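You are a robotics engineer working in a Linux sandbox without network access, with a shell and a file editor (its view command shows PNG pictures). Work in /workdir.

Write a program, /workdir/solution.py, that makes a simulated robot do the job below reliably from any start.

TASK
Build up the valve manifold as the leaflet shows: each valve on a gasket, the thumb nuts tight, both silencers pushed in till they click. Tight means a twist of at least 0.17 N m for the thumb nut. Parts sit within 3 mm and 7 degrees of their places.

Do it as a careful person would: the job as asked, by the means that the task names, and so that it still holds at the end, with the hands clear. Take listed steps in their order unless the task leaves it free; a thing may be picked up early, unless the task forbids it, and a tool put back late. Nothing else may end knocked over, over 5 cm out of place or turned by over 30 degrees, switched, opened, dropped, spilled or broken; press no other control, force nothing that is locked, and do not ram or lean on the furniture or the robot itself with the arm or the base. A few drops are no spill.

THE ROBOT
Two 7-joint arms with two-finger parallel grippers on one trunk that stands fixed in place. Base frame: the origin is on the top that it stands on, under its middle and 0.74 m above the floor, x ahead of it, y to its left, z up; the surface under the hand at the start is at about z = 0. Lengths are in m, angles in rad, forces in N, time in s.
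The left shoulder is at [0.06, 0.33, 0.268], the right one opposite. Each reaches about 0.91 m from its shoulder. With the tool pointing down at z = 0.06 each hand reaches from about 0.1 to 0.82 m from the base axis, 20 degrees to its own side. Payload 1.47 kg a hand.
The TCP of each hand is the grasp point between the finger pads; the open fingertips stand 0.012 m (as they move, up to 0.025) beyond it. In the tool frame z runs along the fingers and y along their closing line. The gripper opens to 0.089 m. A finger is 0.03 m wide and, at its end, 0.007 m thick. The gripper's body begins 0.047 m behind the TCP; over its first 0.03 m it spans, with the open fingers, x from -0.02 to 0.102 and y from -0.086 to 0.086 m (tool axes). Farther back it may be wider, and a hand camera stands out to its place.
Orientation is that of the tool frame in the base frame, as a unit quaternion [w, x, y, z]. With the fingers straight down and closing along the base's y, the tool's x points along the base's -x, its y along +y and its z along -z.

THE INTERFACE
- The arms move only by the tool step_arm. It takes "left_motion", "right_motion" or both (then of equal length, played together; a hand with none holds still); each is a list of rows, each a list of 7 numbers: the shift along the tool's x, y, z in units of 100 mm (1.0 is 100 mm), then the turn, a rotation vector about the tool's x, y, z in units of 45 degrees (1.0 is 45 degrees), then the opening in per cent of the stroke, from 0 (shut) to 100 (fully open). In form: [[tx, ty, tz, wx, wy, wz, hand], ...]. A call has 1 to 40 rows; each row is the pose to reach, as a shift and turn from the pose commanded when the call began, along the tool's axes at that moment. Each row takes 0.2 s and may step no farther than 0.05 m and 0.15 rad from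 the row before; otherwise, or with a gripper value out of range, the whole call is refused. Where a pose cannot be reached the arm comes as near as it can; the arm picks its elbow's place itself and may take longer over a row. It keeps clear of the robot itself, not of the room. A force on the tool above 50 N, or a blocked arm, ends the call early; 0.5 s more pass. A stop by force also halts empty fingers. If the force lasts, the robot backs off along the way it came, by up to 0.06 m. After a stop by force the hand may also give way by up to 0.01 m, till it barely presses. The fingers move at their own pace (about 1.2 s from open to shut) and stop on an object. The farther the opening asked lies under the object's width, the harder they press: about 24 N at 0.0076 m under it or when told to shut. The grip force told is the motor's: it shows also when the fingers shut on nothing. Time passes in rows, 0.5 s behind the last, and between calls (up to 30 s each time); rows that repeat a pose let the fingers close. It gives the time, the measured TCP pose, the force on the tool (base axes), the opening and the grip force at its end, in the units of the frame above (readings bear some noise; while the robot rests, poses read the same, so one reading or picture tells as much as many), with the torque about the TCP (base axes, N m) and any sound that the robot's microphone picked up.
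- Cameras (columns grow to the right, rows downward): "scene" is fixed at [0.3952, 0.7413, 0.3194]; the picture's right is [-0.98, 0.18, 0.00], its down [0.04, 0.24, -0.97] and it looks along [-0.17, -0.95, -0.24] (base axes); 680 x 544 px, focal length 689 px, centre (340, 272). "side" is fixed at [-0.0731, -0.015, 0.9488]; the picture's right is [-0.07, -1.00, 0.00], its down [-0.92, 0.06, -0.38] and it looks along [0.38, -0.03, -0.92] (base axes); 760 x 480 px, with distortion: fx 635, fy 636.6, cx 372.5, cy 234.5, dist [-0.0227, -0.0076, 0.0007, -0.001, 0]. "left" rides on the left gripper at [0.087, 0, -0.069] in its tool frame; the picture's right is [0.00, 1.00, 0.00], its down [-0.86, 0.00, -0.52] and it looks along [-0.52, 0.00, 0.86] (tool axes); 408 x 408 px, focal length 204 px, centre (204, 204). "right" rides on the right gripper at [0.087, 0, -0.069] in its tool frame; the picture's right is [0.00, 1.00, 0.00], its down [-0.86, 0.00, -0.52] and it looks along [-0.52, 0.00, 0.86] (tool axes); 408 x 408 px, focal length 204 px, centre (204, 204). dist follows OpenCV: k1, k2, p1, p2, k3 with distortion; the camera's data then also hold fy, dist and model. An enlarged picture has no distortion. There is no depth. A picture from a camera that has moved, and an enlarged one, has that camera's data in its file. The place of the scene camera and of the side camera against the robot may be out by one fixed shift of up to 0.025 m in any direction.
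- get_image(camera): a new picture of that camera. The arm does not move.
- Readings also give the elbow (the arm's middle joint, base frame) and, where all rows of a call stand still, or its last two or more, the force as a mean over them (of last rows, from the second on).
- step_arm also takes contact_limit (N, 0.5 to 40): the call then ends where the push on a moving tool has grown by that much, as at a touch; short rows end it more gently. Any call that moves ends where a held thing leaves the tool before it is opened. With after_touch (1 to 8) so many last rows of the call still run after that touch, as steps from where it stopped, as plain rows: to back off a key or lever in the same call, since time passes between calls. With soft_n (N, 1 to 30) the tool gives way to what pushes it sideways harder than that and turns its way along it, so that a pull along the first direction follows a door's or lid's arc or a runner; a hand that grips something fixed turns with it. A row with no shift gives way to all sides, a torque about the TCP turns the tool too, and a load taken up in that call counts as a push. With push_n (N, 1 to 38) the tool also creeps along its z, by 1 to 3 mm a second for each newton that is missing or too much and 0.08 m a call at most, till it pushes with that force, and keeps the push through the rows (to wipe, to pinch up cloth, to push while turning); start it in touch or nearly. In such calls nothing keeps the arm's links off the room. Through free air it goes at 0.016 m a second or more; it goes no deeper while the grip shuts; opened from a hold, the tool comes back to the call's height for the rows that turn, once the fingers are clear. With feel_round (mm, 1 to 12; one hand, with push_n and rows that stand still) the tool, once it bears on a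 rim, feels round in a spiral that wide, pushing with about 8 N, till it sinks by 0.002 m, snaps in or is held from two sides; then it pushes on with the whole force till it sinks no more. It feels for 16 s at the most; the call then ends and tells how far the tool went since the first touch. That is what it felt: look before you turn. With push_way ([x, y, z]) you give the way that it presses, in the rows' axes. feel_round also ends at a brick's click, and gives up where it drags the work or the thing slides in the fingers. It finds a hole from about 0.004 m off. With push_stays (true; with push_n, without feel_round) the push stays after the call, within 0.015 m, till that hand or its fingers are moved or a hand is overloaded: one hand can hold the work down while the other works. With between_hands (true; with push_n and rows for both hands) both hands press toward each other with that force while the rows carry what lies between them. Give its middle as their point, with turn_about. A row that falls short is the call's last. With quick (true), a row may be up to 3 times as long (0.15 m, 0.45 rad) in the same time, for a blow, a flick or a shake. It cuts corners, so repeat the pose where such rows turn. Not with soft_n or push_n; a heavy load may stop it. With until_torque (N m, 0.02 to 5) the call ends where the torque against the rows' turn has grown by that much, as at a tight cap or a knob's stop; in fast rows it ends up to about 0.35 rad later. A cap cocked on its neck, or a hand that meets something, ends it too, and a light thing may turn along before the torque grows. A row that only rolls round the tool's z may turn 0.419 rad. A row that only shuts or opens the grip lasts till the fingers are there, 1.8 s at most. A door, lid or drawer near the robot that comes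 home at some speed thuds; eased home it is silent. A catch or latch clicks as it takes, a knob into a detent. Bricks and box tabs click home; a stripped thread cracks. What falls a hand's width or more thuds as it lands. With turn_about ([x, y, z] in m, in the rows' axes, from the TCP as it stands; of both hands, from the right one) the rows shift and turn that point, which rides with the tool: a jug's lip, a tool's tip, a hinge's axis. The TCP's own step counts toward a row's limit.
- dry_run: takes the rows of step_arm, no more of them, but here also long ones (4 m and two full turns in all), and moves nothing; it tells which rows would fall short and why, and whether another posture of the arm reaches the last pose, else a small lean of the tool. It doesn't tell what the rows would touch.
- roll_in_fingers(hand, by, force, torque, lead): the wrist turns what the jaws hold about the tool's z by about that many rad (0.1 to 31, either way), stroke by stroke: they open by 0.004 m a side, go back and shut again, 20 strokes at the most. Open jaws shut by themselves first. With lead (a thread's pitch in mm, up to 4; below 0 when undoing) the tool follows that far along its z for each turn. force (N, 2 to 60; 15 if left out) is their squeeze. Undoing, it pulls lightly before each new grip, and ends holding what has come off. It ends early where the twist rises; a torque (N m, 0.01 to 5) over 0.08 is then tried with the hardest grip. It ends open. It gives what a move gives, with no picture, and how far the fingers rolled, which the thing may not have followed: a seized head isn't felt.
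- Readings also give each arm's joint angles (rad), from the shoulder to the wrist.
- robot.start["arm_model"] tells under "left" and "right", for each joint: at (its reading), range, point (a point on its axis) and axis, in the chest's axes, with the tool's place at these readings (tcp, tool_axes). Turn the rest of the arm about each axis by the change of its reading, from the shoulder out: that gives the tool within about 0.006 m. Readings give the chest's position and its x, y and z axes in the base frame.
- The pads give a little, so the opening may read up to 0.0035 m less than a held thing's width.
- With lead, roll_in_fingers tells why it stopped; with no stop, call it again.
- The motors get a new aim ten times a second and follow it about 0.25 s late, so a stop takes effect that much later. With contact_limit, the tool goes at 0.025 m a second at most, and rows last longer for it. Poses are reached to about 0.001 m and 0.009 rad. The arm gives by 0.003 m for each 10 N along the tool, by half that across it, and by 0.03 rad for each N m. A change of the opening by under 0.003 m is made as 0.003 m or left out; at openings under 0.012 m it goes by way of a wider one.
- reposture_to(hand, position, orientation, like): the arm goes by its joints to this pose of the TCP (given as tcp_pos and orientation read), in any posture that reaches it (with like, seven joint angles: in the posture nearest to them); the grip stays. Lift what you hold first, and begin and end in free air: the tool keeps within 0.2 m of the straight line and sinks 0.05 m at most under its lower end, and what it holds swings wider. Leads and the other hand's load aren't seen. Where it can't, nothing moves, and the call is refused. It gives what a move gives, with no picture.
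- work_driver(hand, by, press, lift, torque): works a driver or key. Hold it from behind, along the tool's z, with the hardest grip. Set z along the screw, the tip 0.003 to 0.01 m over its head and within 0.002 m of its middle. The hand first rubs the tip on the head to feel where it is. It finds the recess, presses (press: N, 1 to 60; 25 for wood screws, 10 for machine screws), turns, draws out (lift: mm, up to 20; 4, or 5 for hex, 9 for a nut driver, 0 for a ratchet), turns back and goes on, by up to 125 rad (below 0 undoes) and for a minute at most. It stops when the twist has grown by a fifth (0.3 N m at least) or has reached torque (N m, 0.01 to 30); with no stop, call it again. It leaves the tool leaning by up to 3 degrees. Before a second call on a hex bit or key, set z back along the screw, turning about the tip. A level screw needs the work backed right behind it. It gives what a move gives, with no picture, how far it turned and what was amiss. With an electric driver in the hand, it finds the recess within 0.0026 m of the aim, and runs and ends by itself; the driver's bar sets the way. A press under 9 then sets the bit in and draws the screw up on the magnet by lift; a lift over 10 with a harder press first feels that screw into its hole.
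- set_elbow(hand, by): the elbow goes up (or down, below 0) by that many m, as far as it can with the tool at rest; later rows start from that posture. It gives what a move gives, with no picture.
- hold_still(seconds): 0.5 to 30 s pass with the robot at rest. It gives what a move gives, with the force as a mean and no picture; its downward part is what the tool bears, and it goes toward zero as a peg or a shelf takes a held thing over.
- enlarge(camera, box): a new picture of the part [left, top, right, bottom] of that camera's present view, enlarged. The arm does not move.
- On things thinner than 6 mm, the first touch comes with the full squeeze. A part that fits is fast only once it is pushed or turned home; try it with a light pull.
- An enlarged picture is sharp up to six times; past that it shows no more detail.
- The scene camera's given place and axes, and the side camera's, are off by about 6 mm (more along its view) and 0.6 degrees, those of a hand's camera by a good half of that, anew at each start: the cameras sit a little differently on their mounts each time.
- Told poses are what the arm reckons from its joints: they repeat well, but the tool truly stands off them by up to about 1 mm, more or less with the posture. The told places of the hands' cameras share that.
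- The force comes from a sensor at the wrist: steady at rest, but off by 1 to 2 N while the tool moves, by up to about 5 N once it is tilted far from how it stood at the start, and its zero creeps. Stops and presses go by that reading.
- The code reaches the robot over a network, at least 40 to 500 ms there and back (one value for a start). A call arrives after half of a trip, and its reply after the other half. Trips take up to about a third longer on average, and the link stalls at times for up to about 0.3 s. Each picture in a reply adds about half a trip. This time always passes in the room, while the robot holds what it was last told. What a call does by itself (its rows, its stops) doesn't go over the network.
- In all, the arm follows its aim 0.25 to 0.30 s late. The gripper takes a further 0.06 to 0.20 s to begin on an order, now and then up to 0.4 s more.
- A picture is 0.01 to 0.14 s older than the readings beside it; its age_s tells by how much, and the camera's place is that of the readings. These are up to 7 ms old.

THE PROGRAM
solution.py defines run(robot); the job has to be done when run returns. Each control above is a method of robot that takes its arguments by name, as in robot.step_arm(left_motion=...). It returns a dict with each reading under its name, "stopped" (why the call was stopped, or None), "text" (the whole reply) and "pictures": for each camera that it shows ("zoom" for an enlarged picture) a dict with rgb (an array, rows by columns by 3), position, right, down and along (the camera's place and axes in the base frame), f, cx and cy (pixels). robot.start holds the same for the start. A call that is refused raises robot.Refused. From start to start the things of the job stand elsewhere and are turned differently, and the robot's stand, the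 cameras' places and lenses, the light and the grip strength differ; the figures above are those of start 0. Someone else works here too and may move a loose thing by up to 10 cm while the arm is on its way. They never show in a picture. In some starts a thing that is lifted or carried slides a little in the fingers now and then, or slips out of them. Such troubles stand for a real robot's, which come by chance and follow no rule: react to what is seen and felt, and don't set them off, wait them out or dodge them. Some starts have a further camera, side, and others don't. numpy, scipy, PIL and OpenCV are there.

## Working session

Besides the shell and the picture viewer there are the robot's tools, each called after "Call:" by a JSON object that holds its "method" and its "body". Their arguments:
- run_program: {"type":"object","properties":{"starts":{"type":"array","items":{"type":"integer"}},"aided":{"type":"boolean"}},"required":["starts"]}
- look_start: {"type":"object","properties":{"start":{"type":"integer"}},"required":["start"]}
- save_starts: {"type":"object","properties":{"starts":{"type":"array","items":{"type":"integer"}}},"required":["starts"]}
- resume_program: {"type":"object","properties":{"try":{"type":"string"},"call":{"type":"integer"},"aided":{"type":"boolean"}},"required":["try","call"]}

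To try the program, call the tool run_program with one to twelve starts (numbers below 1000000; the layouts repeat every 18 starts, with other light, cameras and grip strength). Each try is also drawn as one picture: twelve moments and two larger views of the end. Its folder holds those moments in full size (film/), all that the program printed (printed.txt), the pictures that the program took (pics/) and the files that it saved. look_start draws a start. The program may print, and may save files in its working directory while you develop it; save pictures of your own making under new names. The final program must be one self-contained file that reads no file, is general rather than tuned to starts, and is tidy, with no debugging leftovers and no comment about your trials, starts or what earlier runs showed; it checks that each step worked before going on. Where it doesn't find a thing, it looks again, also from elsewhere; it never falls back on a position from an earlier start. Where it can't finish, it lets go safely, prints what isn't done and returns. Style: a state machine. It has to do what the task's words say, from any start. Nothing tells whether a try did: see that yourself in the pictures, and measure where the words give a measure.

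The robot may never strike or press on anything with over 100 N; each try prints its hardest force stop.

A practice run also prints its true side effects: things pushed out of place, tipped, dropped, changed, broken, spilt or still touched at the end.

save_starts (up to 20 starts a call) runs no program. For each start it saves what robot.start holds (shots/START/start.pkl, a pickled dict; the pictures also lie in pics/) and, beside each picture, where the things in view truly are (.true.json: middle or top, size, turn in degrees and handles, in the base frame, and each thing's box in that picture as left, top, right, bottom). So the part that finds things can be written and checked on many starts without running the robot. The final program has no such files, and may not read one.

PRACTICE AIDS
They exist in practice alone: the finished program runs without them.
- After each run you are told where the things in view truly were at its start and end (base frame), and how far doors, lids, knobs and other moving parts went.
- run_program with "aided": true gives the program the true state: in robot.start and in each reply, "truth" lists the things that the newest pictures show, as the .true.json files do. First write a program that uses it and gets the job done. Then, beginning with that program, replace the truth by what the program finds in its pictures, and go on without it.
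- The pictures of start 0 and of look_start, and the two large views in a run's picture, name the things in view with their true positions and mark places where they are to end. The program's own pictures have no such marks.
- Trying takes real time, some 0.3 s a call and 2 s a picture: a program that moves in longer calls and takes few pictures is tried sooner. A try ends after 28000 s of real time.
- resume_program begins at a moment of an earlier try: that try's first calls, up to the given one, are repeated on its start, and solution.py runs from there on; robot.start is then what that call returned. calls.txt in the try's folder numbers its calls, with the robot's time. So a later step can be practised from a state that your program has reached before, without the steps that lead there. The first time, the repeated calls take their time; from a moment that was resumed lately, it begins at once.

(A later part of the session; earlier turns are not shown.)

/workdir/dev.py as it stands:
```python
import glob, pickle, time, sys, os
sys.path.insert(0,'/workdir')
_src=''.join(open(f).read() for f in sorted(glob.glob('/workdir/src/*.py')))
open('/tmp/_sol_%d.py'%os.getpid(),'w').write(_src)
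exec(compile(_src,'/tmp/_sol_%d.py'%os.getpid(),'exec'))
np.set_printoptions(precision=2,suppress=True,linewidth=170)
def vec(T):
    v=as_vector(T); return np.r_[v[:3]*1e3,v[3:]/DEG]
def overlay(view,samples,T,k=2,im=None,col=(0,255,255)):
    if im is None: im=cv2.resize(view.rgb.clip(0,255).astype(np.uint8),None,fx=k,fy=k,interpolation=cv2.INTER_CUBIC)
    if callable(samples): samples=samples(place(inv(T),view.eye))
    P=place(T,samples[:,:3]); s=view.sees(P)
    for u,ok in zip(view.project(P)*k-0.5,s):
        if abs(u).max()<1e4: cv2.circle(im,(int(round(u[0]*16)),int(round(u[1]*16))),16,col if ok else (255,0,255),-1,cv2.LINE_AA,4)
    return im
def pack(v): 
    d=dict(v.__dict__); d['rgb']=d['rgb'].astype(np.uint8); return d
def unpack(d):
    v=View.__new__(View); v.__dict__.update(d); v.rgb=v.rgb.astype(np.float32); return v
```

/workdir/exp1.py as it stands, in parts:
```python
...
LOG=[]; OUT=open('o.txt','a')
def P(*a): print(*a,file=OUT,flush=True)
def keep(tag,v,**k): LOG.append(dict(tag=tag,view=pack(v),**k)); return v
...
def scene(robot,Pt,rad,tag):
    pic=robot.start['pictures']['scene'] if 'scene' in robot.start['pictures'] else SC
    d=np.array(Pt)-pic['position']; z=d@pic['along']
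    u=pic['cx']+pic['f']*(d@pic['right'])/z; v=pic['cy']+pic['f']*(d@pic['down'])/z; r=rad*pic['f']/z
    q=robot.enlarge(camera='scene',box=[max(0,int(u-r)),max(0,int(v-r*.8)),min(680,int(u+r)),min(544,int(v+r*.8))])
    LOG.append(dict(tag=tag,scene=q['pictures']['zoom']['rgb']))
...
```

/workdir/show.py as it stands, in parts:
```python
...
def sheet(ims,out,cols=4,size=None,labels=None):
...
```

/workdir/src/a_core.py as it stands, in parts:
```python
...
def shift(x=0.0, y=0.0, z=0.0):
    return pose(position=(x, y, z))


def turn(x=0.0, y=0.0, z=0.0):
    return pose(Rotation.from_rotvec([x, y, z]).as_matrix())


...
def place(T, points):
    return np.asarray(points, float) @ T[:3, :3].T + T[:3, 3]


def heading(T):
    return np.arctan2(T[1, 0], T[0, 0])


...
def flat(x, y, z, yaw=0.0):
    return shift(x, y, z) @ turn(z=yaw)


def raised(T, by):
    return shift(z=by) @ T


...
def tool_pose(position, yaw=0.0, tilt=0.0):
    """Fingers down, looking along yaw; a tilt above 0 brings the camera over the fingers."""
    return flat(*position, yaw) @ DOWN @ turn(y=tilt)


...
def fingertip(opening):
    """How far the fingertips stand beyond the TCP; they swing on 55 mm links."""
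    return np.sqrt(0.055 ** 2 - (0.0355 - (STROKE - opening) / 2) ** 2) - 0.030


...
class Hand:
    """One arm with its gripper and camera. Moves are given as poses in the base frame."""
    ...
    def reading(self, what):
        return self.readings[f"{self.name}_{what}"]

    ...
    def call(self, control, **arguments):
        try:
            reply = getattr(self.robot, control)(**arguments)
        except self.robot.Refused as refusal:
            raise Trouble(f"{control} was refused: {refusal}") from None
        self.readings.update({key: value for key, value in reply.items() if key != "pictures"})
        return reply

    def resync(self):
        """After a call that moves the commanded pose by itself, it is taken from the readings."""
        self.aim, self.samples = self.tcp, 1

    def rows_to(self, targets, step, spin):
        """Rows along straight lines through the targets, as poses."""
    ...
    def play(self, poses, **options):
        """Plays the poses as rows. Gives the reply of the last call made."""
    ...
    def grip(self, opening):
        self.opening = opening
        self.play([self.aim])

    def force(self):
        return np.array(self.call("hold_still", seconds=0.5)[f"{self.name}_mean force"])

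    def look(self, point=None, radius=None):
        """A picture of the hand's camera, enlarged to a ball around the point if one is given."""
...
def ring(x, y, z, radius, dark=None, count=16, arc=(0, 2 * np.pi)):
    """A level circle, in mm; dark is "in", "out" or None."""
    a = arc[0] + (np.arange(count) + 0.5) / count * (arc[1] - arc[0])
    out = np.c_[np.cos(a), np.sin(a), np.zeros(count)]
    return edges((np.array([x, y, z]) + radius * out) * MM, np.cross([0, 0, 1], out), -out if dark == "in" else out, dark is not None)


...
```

View /workdir/v/a.png

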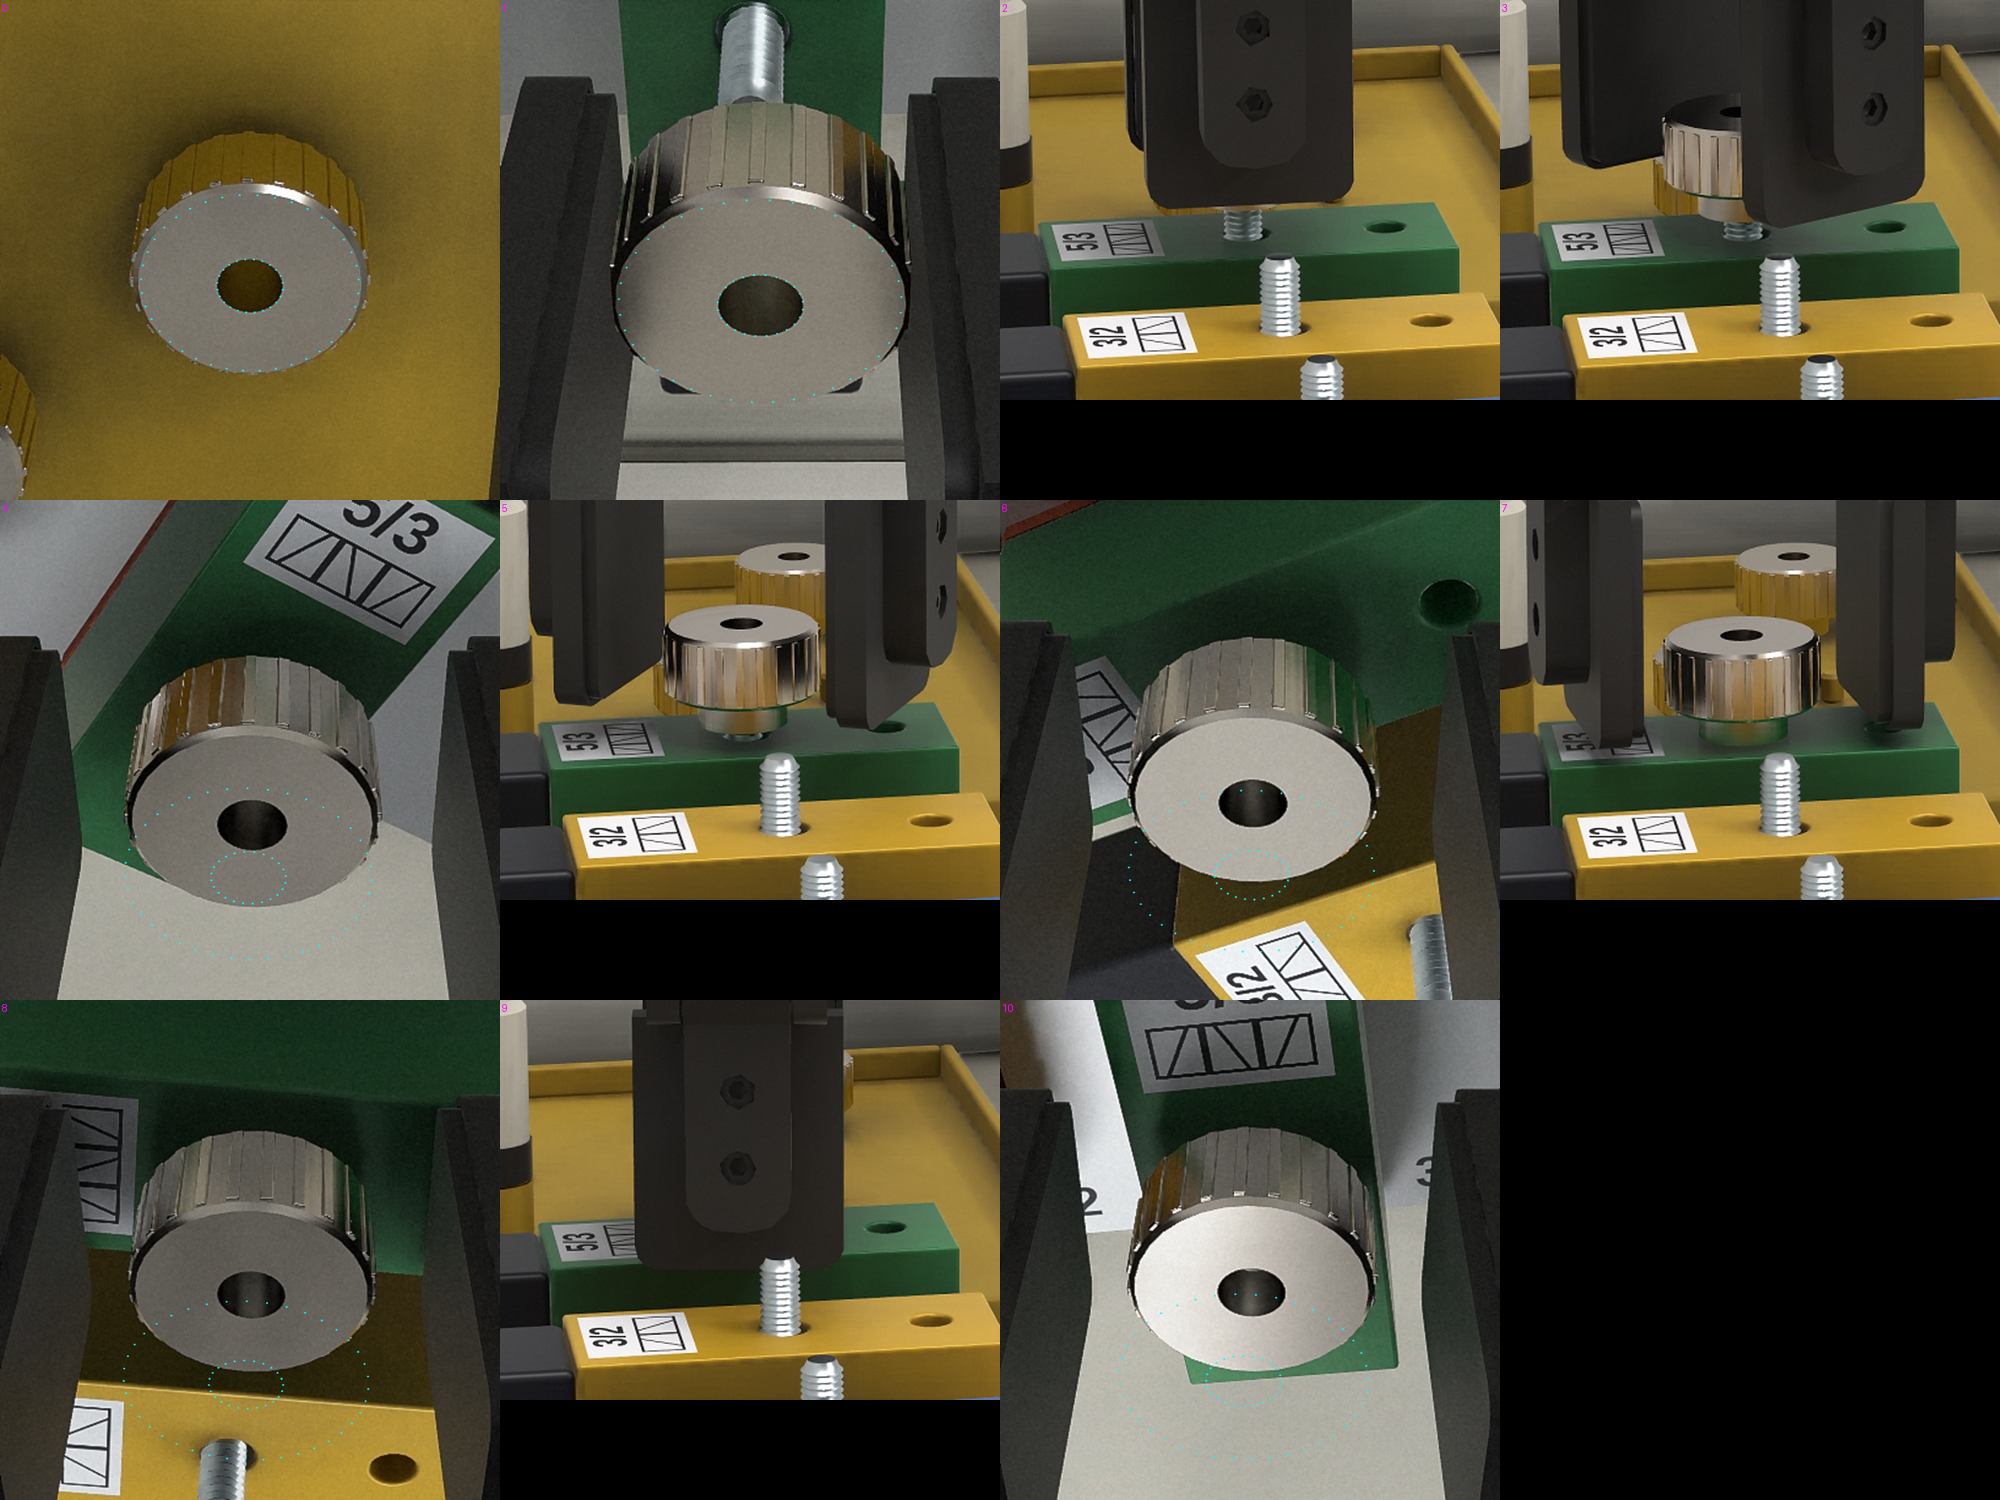

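```bash
cd /workdir; cat > solution.py <<'EOF'
exec(open('/workdir/exp1.py').read())
def run(robot):
    rd={k:v for k,v in robot.start.items() if k!='pictures'}
    L,R=Hand(robot,'left',rd),Hand(robot,'right',rd)
    L.correction,R.correction,ML,MR=pickle.load(open('/workdir/runs/007_start0/cal.pkl','rb'))
    MR=shift(0.0002,0,-0.001)@MR
    h=R; t0=time.time()
    def extra(r): return r['text'].split('time_s')[0]+' | '+r['text'].split('chest axes')[1][50:].replace('\n',' | ')
    def tq():
        r=h.call('hold_still',seconds=0.5); return np.array(h.reading('ft_torque')),h.reading('mean force')
    try:
        S=MR@shift(0,-0.05,0.031); G=shift(z=0.006+fingertip(0.024))@DOWN
        r=robot.get_image(camera='right'); P([t for t in r['truth']['things'] if 'nut' in t['name']] if isinstance(r['truth'],dict) else [t for t in r['truth'] if 'nut' in t['name']])
        h.go(raised(h.aim,0.003)); h.go(S@turn(z=-120*DEG)@G); h.go(S@turn(z=-30*DEG)@G)
        P('free',tq()); h.grip(0); P('shut',tq(),h.width,h.reading('grasp_force'))
        for lim in(0.2,0.3,0.6,1.0):
            a=heading(inv(S)@h.tcp@inv(G))
            r=h.play(h.rows_to([h.aim@turn(z=0.3)],0.01,0.02),until_torque=lim)
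            P(lim,extra(r),h.reading('ft_torque'),tq(),(heading(inv(S)@h.tcp@inv(G))-a)/DEG)
            h.grip(0.036); P(' open',tq()); h.grip(0)
        h.grip(0.04); h.go(raised(h.aim,0.06)); h.go(tool_pose((0.3,-0.15,0.16)))
        T=flat(.3315,-.2755,.007); G=shift(z=0.030+fingertip(0.016))@DOWN
        h.go(raised(T@G,0.07),raised(T@G,0.045))
        keep('sil',h.look(T[:3,3]+[0,0,.03],0.035),T=T)
        h.go(T@G); keep('sil',h.look(T[:3,3]+[0,0,.03],0.035),T=T)
        h.grip(0); P('sil',h.width); H=inv(h.tcp)@T
        h.go(raised(h.aim,0.05),step=0.01); keep('sil',h.look(place(h.tcp@H,(0,0,.025)),0.035),T=h.tcp@H)
        S=MR@shift(0,-0.103,0)
        h.go(raised(S,0.02)@inv(H),raised(S,0.003)@inv(H)); keep('sil',h.look(place(h.tcp@H,(0,0,.02)),0.035),T=h.tcp@H)
        scene(robot,S[:3,3]+[0,0,.02],0.04,'seat')
        for f in(3,6,10,15,20,25,30,35):
            r=h.play(h.rows_to([raised(S,-0.025)@inv(H)],0.001,0.05),contact_limit=f)
            P(f,extra(r),vec(inv(S)@h.tcp@H),tq())
            if 'click' in r['text']: break
        keep('sil',h.look(place(h.tcp@H,(0,0,.02)),0.035),T=h.tcp@H)
        scene(robot,S[:3,3]+[0,0,.02],0.04,'seat')
        r=h.play(h.rows_to([raised(h.aim,0.008)],0.0005,0.05),contact_limit=4); P('pull',extra(r),vec(inv(S)@h.tcp@H),tq())
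        h.grip(0.04); h.go(raised(h.aim,0.04)); keep('sil',h.look(place(S,(0,0,.02)),0.035),T=S)
        P(time.time()-t0)
    finally:
        pickle.dump(LOG,open('log.pkl','wb'))
EOF
```

```text
(no output)
```

Call:
{"method": "resume_program", "body": {"try": "009_start0", "call": 121, "aided": true}}

```text
start 0: the program ran to its end; ended at 385 s after 63 calls; force stops 0; side effects: none; picture: runs/010_start0/film.png
truly, at the start (base frame, m): valve gasket middle [0.268, 0.276, 0.019], turned -90.0 degrees; solenoid valve middle [0.367, 0.168, 0.019], turned -90.0 degrees; valve gasket middle [0.268, 0.222, 0.019], turned -90.0 degrees; solenoid valve middle [0.367, 0.276, 0.019], turned -90.0 degrees; valve gasket middle [0.268, 0.168, 0.019], turned -90.0 degrees; solenoid valve middle [0.367, 0.222, 0.019], turned -90.0 degrees; thumb nut middle [0.261, -0.252, 0.013], turned 91.0 degrees; thumb nut middle [0.287, -0.29, 0.013], turned -3.0 degrees; thumb nut middle [0.263, -0.36, 0.013], turned 91.0 degrees; silencer middle [0.331, -0.275, 0.033], turned 91.0 degrees; silencer middle [0.332, -0.335, 0.033], turned 91.0 degrees; leaflet middle [0.538, -0.04, 0.133], turned -90.0 degrees; valve manifold middle [0.303, -0.04, 0.038], turned -90.0 degrees; grey valve tray middle [0.323, 0.222, 0.009], turned -90.0 degrees; yellow parts tray middle [0.297, -0.306, 0.011], turned -89.0 degrees
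truly, at the end (base frame, m): valve gasket middle [0.303, 0.01, 0.035], turned -90.0 degrees; solenoid valve middle [0.313, 0.01, 0.05], turned -90.0 degrees; valve gasket middle [0.303, -0.04, 0.035], turned -90.0 degrees; solenoid valve middle [0.313, -0.04, 0.05], turned -90.0 degrees; valve gasket middle [0.303, -0.09, 0.034], turned -90.0 degrees; solenoid valve middle [0.313, -0.09, 0.05], turned -90.0 degrees; thumb nut middle [0.303, -0.09, 0.072], turned 70.0 degrees; thumb nut middle [0.287, -0.29, 0.013], turned -4.0 degrees; thumb nut middle [0.263, -0.36, 0.013], turned 91.0 degrees; silencer middle [0.303, -0.144, 0.044], turned 91.0 degrees; silencer middle [0.333, -0.335, 0.033], turned 91.0 degrees; valve manifold middle [0.303, -0.04, 0.038], turned -90.0 degrees; yellow parts tray middle [0.297, -0.306, 0.011], turned -89.0 degrees; leaflet middle [0.538, -0.04, 0.133], turned -90.0 degrees; orange t-shirt middle [0.302, 0.491, 0.04], its own corners (two of the hem, then the upper outer ends) [[0.346, 0.432, 0.006], [0.298, 0.468, 0.005], [0.308, 0.59, 0.005], [0.385, 0.452, 0.005]], the middle of its top edge [0.295, 0.516, 0.061], 17% lying open; grey valve tray middle [0.323, 0.222, 0.009], turned -90.0 degrees
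```

```bash
cd /workdir; cat runs/010*/o.txt; tail -1 runs/010*/calls.txt; cat > t1.py <<'EOF'
from dev import *; from show import *
L=pickle.load(open(glob.glob('runs/010*/log.pkl')[0],'rb'))
ims=[]
m=np.vstack([ring(0,0,z,r,None,30) for z,r in[(0,4),(14,8),(21,8),(51,6)]])
for l in L[:12]:
    ims.append(l['scene'] if 'scene' in l else overlay(unpack(l['view']),m,l['T']))
sheet(ims,'v/a.png',4,size=500)
EOF
python3 t1.py
```

```text
[{'name': 'thumb nut', 'centre': [0.303, -0.09, 0.072], 'size': [0.024, 0.024, 0.016], 'yaw': 73.0, 'tilt': 0, 'foot_top_z': [0.064, 0.08]}, {'name': 'thumb nut', 'centre': [0.287, -0.29, 0.013], 'size': [0.024, 0.024, 0.016], 'yaw': -3.0, 'tilt': 0, 'foot_top_z': [0.005, 0.021]}, {'name': 'thumb nut', 'centre': [0.263, -0.36, 0.013], 'size': [0.024, 0.024, 0.016], 'yaw': 91.0, 'tilt': 0, 'foot_top_z': [0.005, 0.021]}]
free (array([-0.08, -0.02, -0.01]), [-0.23, 0.34, 0.19])
shut (array([-0.14, -0.01, -0.01]), [-0.51, -0.18, 0.66]) 0.0241 23.8
0.2  | 0]] | stopped in row 3 (right hand): the torque grew by the amount asked; the commanded pose is now the measured one [-0.05, -0.03, -0.14] (array([-0.17,  0.  , -0.05]), [-0.32, 0.4, 0.59]) -1.4163791917742374
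 open (array([-0.09, -0.04, -0.02]), [-0.16, 0.53, 0.18])
0.3  | 0]] [-0.1, 0.02, 0.1] (array([-0.15,  0.  ,  0.09]), [0.04, 0.58, 0.61]) -16.72590929221777
 open (array([-0.11, -0.01, -0.01]), [0.05, 0.61, 0.4])
0.6  | 0]] [-0.09, -0.04, 0.14] (array([-0.12,  0.02,  0.06]), [0.03, 0.37, 0.61]) -17.089876602934257
 open (array([-0.08, -0.01, -0.01]), [-0.08, 0.54, 0.26])
1.0  | 0]] [-0.1, 0.02, 0.15] (array([-0.03,  0.03,  0.07]), [-0.03, 0.38, 0.33]) -17.021438865454396
 open (array([-0.09, -0.02, -0.01]), [-0.04, 0.52, 0.08])
sil 0.0161
3  | 0]] | stopped in row 8 (right hand): the force on the tool changed by as much as was asked; the commanded pose now lies on the row's line, as far along as the tool got [-0.06 -0.   -1.96 -0.15  0.    0.15] (array([-0.1 , -0.04, -0.02]), [-0.33, 0.19, 0.37])
6  | 0]] | stopped in row 4 (right hand): the force on the tool changed by as much as was asked; the commanded pose now lies on the row's line, as far along as the tool got [ 0.04 -0.1  -2.06 -0.15  0.    0.15] (array([-0.1 , -0.02, -0.02]), [-0.48, 0.23, 0.59])
10  | 0]] | stopped in row 5 (right hand): the force on the tool changed by as much as was asked; the commanded pose now lies on the row's line, as far along as the tool got [ 0.25 -0.09 -2.26 -0.04 -0.11  0.15] (array([-0.2 , -0.04, -0.02]), [-0.32, -0.99, 0.34])
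15  | 0]] | stopped in row 18 (right hand): the force on the tool changed by as much as was asked; the commanded pose now lies on the row's line, as far along as the tool got [ -0.36  -0.43 -14.06  -0.38   0.11   0.15] (array([-0.19, -0.06, -0.03]), [-0.52, -2.36, 1.63])
20  | 0]] | heard: snap | stopped in row 9 (right hand): the force on the tool changed by as much as was asked; the commanded pose now lies on the row's line, as far along as the tool got [ -0.14  -1.12 -15.56  -0.27  -0.11   0.15] (array([-0.2 , -0.08,  0.01]), [-0.67, -3.81, 2.66])
25  | 0]] | stopped in row 10 (right hand): the force on the tool changed by as much as was asked; the commanded pose now lies on the row's line, as far along as the tool got [  0.27  -0.79 -16.56   0.19  -0.23  -0.43] (array([-0.22, -0.08, -0.01]), [3.36, -2.71, -2.22])
30  | 02, 0.0001, 1.0]] [  0.14  -0.79 -16.56   0.08   0.12  -0.08] (array([-0.46,  0.09,  0.02]), [-5.15, -11.31, 20.8])
35  | 02, 0.0001, 1.0]] [  0.14  -0.69 -16.56   0.19   0.12  -0.08] (array([-0.45,  0.07,  0.01]), [-5.15, -11.28, 20.76])
pull  | 0]] | stopped in row 11 (right hand): the force on the tool changed by as much as was asked; the commanded pose now lies on the row's line, as far along as the tool got [  0.15  -0.79 -16.56   0.08   0.    -0.08] (array([-0.19, -0.08,  0.02]), [2.21, -5.97, 1.61])
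93.58469533920288
184 384.6 s enlarge
```

View /workdir/v/a.png

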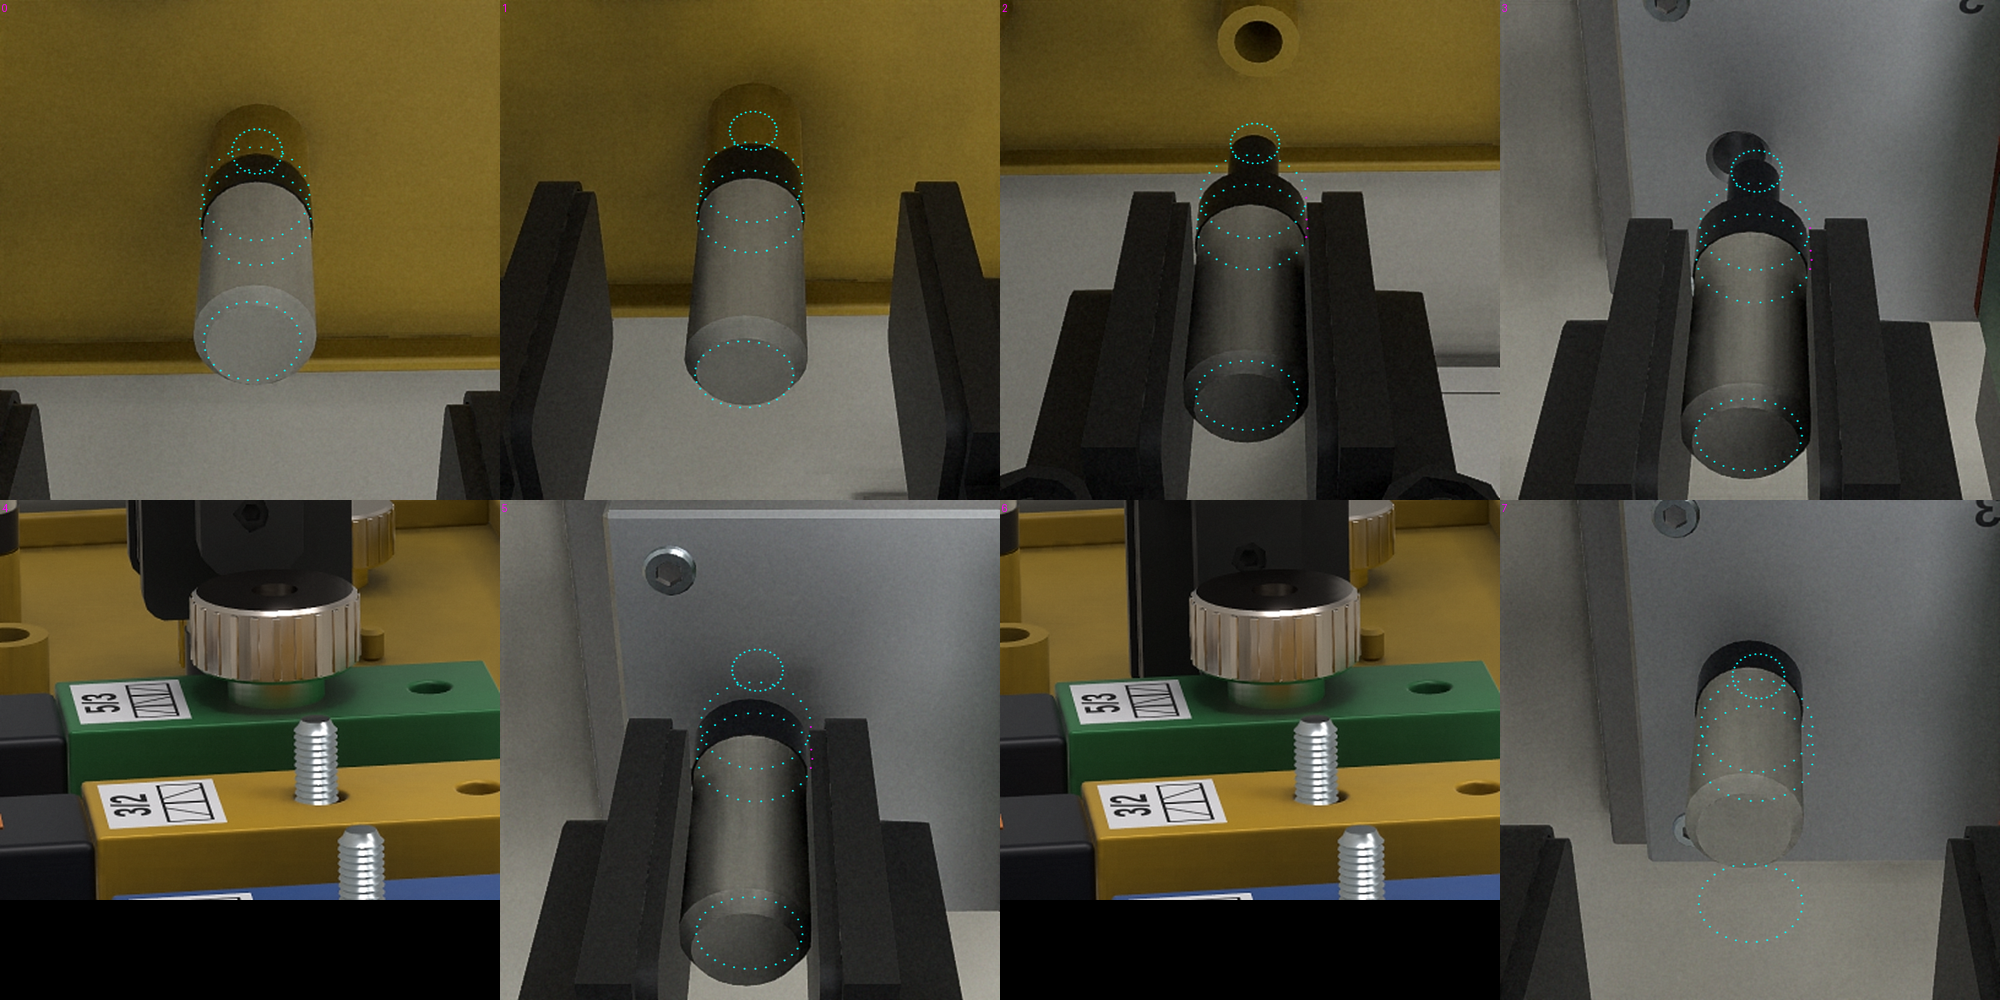

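```bash
cd /workdir; tail -14 runs/009*/calls.txt; cat > solution.py <<'EOF'
exec(open('/workdir/exp1.py').read())
def run(robot):
    rd={k:v for k,v in robot.start.items() if k!='pictures'}
    L,R=Hand(robot,'left',rd),Hand(robot,'right',rd)
    L.correction,R.correction,ML,MR=pickle.load(open('/workdir/runs/007_start0/cal.pkl','rb'))
    MR=shift(0.0002,0,-0.001)@MR
    h=R; t0=time.time()
    def extra(r): return r['text'].split('time_s')[0]+' | '+r['text'].split('chest axes')[1][50:].replace('\n',' | ')
    def yaw():
        r=robot.get_image(camera='right'); T=r['truth']['things'] if isinstance(r['truth'],dict) else r['truth']
        return [(t['yaw'],t['centre'][2]) for t in T if 'nut' in t['name'] and t['centre'][2]>.05]
    try:
        S=MR@shift(0,-0.05,0.031); G=shift(z=0.005+fingertip(0.024))@DOWN
        h.go(raised(h.aim,0.003)); h.go(S@turn(z=45*DEG)@G); h.go(h.aim)
        P('free',h.reading('ft_torque'),yaw()); h.grip(0)
        for i in range(60):
            st=0.1 if i<10 else 0.035
            h.play([h.aim@turn(z=st)]*1)
            P(round(heading(inv(S)@h.tcp@inv(G))/DEG,1),h.reading('ft_torque')[2],h.width,h.reading('grasp_force'),yaw() if i%3==0 else '')
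        h.grip(0.036); P(yaw())
        for tq in(0.2,0.25,0.3,0.4,0.6):
            h.go(S@turn(z=-30*DEG)@G)
            r=h.call('roll_in_fingers',hand='right',by=3,force=15,torque=tq,lead=0.2); h.resync(); h.opening=h.width
            P(tq,extra(r),r['time_s'],vec(inv(S@G)@h.tcp),yaw())
        P(time.time()-t0)
    finally:
        pickle.dump(LOG,open('log.pkl','wb'))
EOF
```

```text
108 138.7 s hold_still
109 138.7 s enlarge
110 179.7 s roll_in_fingers
111 179.7 s enlarge
112 179.8 s enlarge
113 221.4 s roll_in_fingers
114 221.5 s enlarge
115 221.6 s enlarge
116 271.9 s roll_in_fingers
117 272.0 s enlarge
118 272.1 s enlarge
119 297.9 s roll_in_fingers
120 298.0 s enlarge
121 298.1 s enlarge
```

Call:
{"method": "resume_program", "body": {"try": "009_start0", "call": 118, "aided": true}}

```text
start 0: the program crashed; ended at 332 s after 88 calls; force stops 0; side effects: none; picture: runs/011_start0/film.png
truly, at the start (base frame, m): valve gasket middle [0.268, 0.276, 0.019], turned -90.0 degrees; solenoid valve middle [0.367, 0.168, 0.019], turned -90.0 degrees; valve gasket middle [0.268, 0.222, 0.019], turned -90.0 degrees; solenoid valve middle [0.367, 0.276, 0.019], turned -90.0 degrees; valve gasket middle [0.268, 0.168, 0.019], turned -90.0 degrees; solenoid valve middle [0.367, 0.222, 0.019], turned -90.0 degrees; thumb nut middle [0.261, -0.252, 0.013], turned 91.0 degrees; thumb nut middle [0.287, -0.29, 0.013], turned -3.0 degrees; thumb nut middle [0.263, -0.36, 0.013], turned 91.0 degrees; silencer middle [0.331, -0.275, 0.033], turned 91.0 degrees; silencer middle [0.332, -0.335, 0.033], turned 91.0 degrees; leaflet middle [0.538, -0.04, 0.133], turned -90.0 degrees; valve manifold middle [0.303, -0.04, 0.038], turned -90.0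 degrees; grey valve tray middle [0.323, 0.222, 0.009], turned -90.0 degrees; yellow parts tray middle [0.297, -0.306, 0.011], turned -89.0 degrees
truly, at the end (base frame, m): valve gasket middle [0.303, 0.01, 0.035], turned -90.0 degrees; solenoid valve middle [0.313, 0.01, 0.05], turned -90.0 degrees; valve gasket middle [0.303, -0.04, 0.035], turned -90.0 degrees; solenoid valve middle [0.313, -0.04, 0.05], turned -90.0 degrees; valve gasket middle [0.302, -0.09, 0.035], turned -90.0 degrees; solenoid valve middle [0.313, -0.09, 0.05], turned -90.0 degrees; thumb nut middle [0.303, -0.09, 0.072], turned 148.0 degrees; thumb nut middle [0.287, -0.29, 0.013], turned -3.0 degrees; thumb nut middle [0.263, -0.36, 0.013], turned 91.0 degrees; silencer middle [0.331, -0.275, 0.033], turned 91.0 degrees; silencer middle [0.332, -0.335, 0.033], turned 91.0 degrees; valve manifold middle [0.303, -0.04, 0.038], turned -90.0 degrees; leaflet middle [0.538, -0.04, 0.133], turned -90.0 degrees; yellow parts tray middle [0.297, -0.306, 0.011], turned -89.0 degrees; orange t-shirt middle [0.302, 0.491, 0.04], its own corners (two of the hem, then the upper outer ends) [[0.346, 0.432, 0.006], [0.298, 0.468, 0.005], [0.308, 0.59, 0.005], [0.385, 0.452, 0.005]], the middle of its top edge [0.295, 0.516, 0.061], 17% lying open; grey valve tray middle [0.323, 0.222, 0.009], turned -90.0 degrees
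Traceback (most recent call last):
  File "solution.py", line 22, in run
    h.go(S@turn(z=-30*DEG)@G)
    ~~~~^^^^^^^^^^^^^^^^^^^^^
  File "/tmp/_sol_1609.py", line 237, in go
    raise Trouble(f"the {self.name} hand fell short of its pose")
dev.Trouble: the right hand fell short of its pose
```

```bash
cd /workdir; cat runs/011*/o.txt | paste -sd';' | fold -w 3000
```

```text
free [-0.06, 0.02, -0.01] [(-166.0, 0.072)];39.6 0.01 0.0241 23.8 [(-172.0, 0.072)];33.9 -0.03 0.0241 24.7 ;28.2 0.01 0.0241 23.8 ;22.4 0.0 0.0241 24.0 [(171.0, 0.072)];16.7 -0.03 0.0241 24.1 ;10.8 0.01 0.0241 23.6 ;5.3 -0.02 0.0241 24.1 [(154.0, 0.072)];-0.4 -0.03 0.0241 23.9 ;-0.4 -0.01 0.0241 24.1 ;-0.4 -0.01 0.0241 24.0 [(148.0, 0.072)];-0.4 -0.02 0.0241 23.9 ;-0.4 -0.02 0.0241 24.0 ;-0.4 -0.02 0.0241 24.0 [(148.0, 0.072)];-0.4 -0.02 0.0241 24.0 ;-0.4 -0.02 0.0241 23.7 ;-0.4 -0.02 0.0241 23.3 [(148.0, 0.072)];-0.4 -0.02 0.0241 24.1 ;-0.4 -0.01 0.0241 24.0 ;-0.4 -0.02 0.0241 23.7 [(148.0, 0.072)];-0.4 -0.02 0.0241 24.2 ;-0.4 -0.02 0.0241 23.7 ;-0.4 -0.01 0.0241 23.7 [(148.0, 0.072)];-0.4 -0.02 0.0241 23.6 ;-0.4 -0.03 0.0241 24.2 ;-0.4 -0.01 0.0241 24.1 [(148.0, 0.072)];-0.4 -0.02 0.0241 24.2 ;-0.4 -0.01 0.0241 24.0 ;-0.4 -0.02 0.0241 24.1 [(148.0, 0.072)];-0.4 -0.02 0.0241 24.3 ;-0.4 -0.02 0.0241 23.9 ;-0.4 -0.03 0.0241 23.7 [(148.0, 0.072)];-0.4 -0.02 0.0241 24.0 ;-0.4 -0.01 0.0241 24.4 ;-0.4 -0.02 0.0241 24.2 [(148.0, 0.072)];-0.4 -0.02 0.0241 24.0 ;-0.4 -0.01 0.0241 23.8 ;-0.4 -0.02 0.0241 24.6 [(148.0, 0.072)];-0.4 -0.02 0.0241 23.8 ;-0.4 -0.02 0.0241 23.4 ;-0.4 -0.02 0.0241 24.0 [(148.0, 0.072)];-0.4 -0.03 0.0241 24.2 ;-0.4 -0.01 0.0241 23.9 ;-0.4 -0.02 0.0241 24.0 [(148.0, 0.072)];-0.4 -0.02 0.0241 23.9 ;-0.4 -0.02 0.0241 24.2 ;-0.4 -0.02 0.0241 24.0 [(148.0, 0.072)];-0.4 -0.02 0.0241 24.2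 ;-0.4 -0.02 0.0241 23.8 ;-0.4 -0.03 0.0241 24.0 [(148.0, 0.072)];-0.4 -0.02 0.0241 24.1 ;-0.4 -0.03 0.0241 24.0 ;-0.4 -0.02 0.0241 23.7 [(148.0, 0.072)];-0.4 -0.01 0.0241 24.1 ;-0.4 -0.02 0.0241 24.0 ;-0.4 -0.02 0.0241 24.2 [(148.0, 0.072)];-0.4 -0.03 0.0241 24.4 ;-0.4 -0.02 0.0241 23.8 ;-0.4 -0.02 0.0241 24.3 [(148.0, 0.072)];-0.4 -0.03 0.0241 24.1 ;-0.4 -0.03 0.0241 23.7 ;[(148.0, 0.072)]
```

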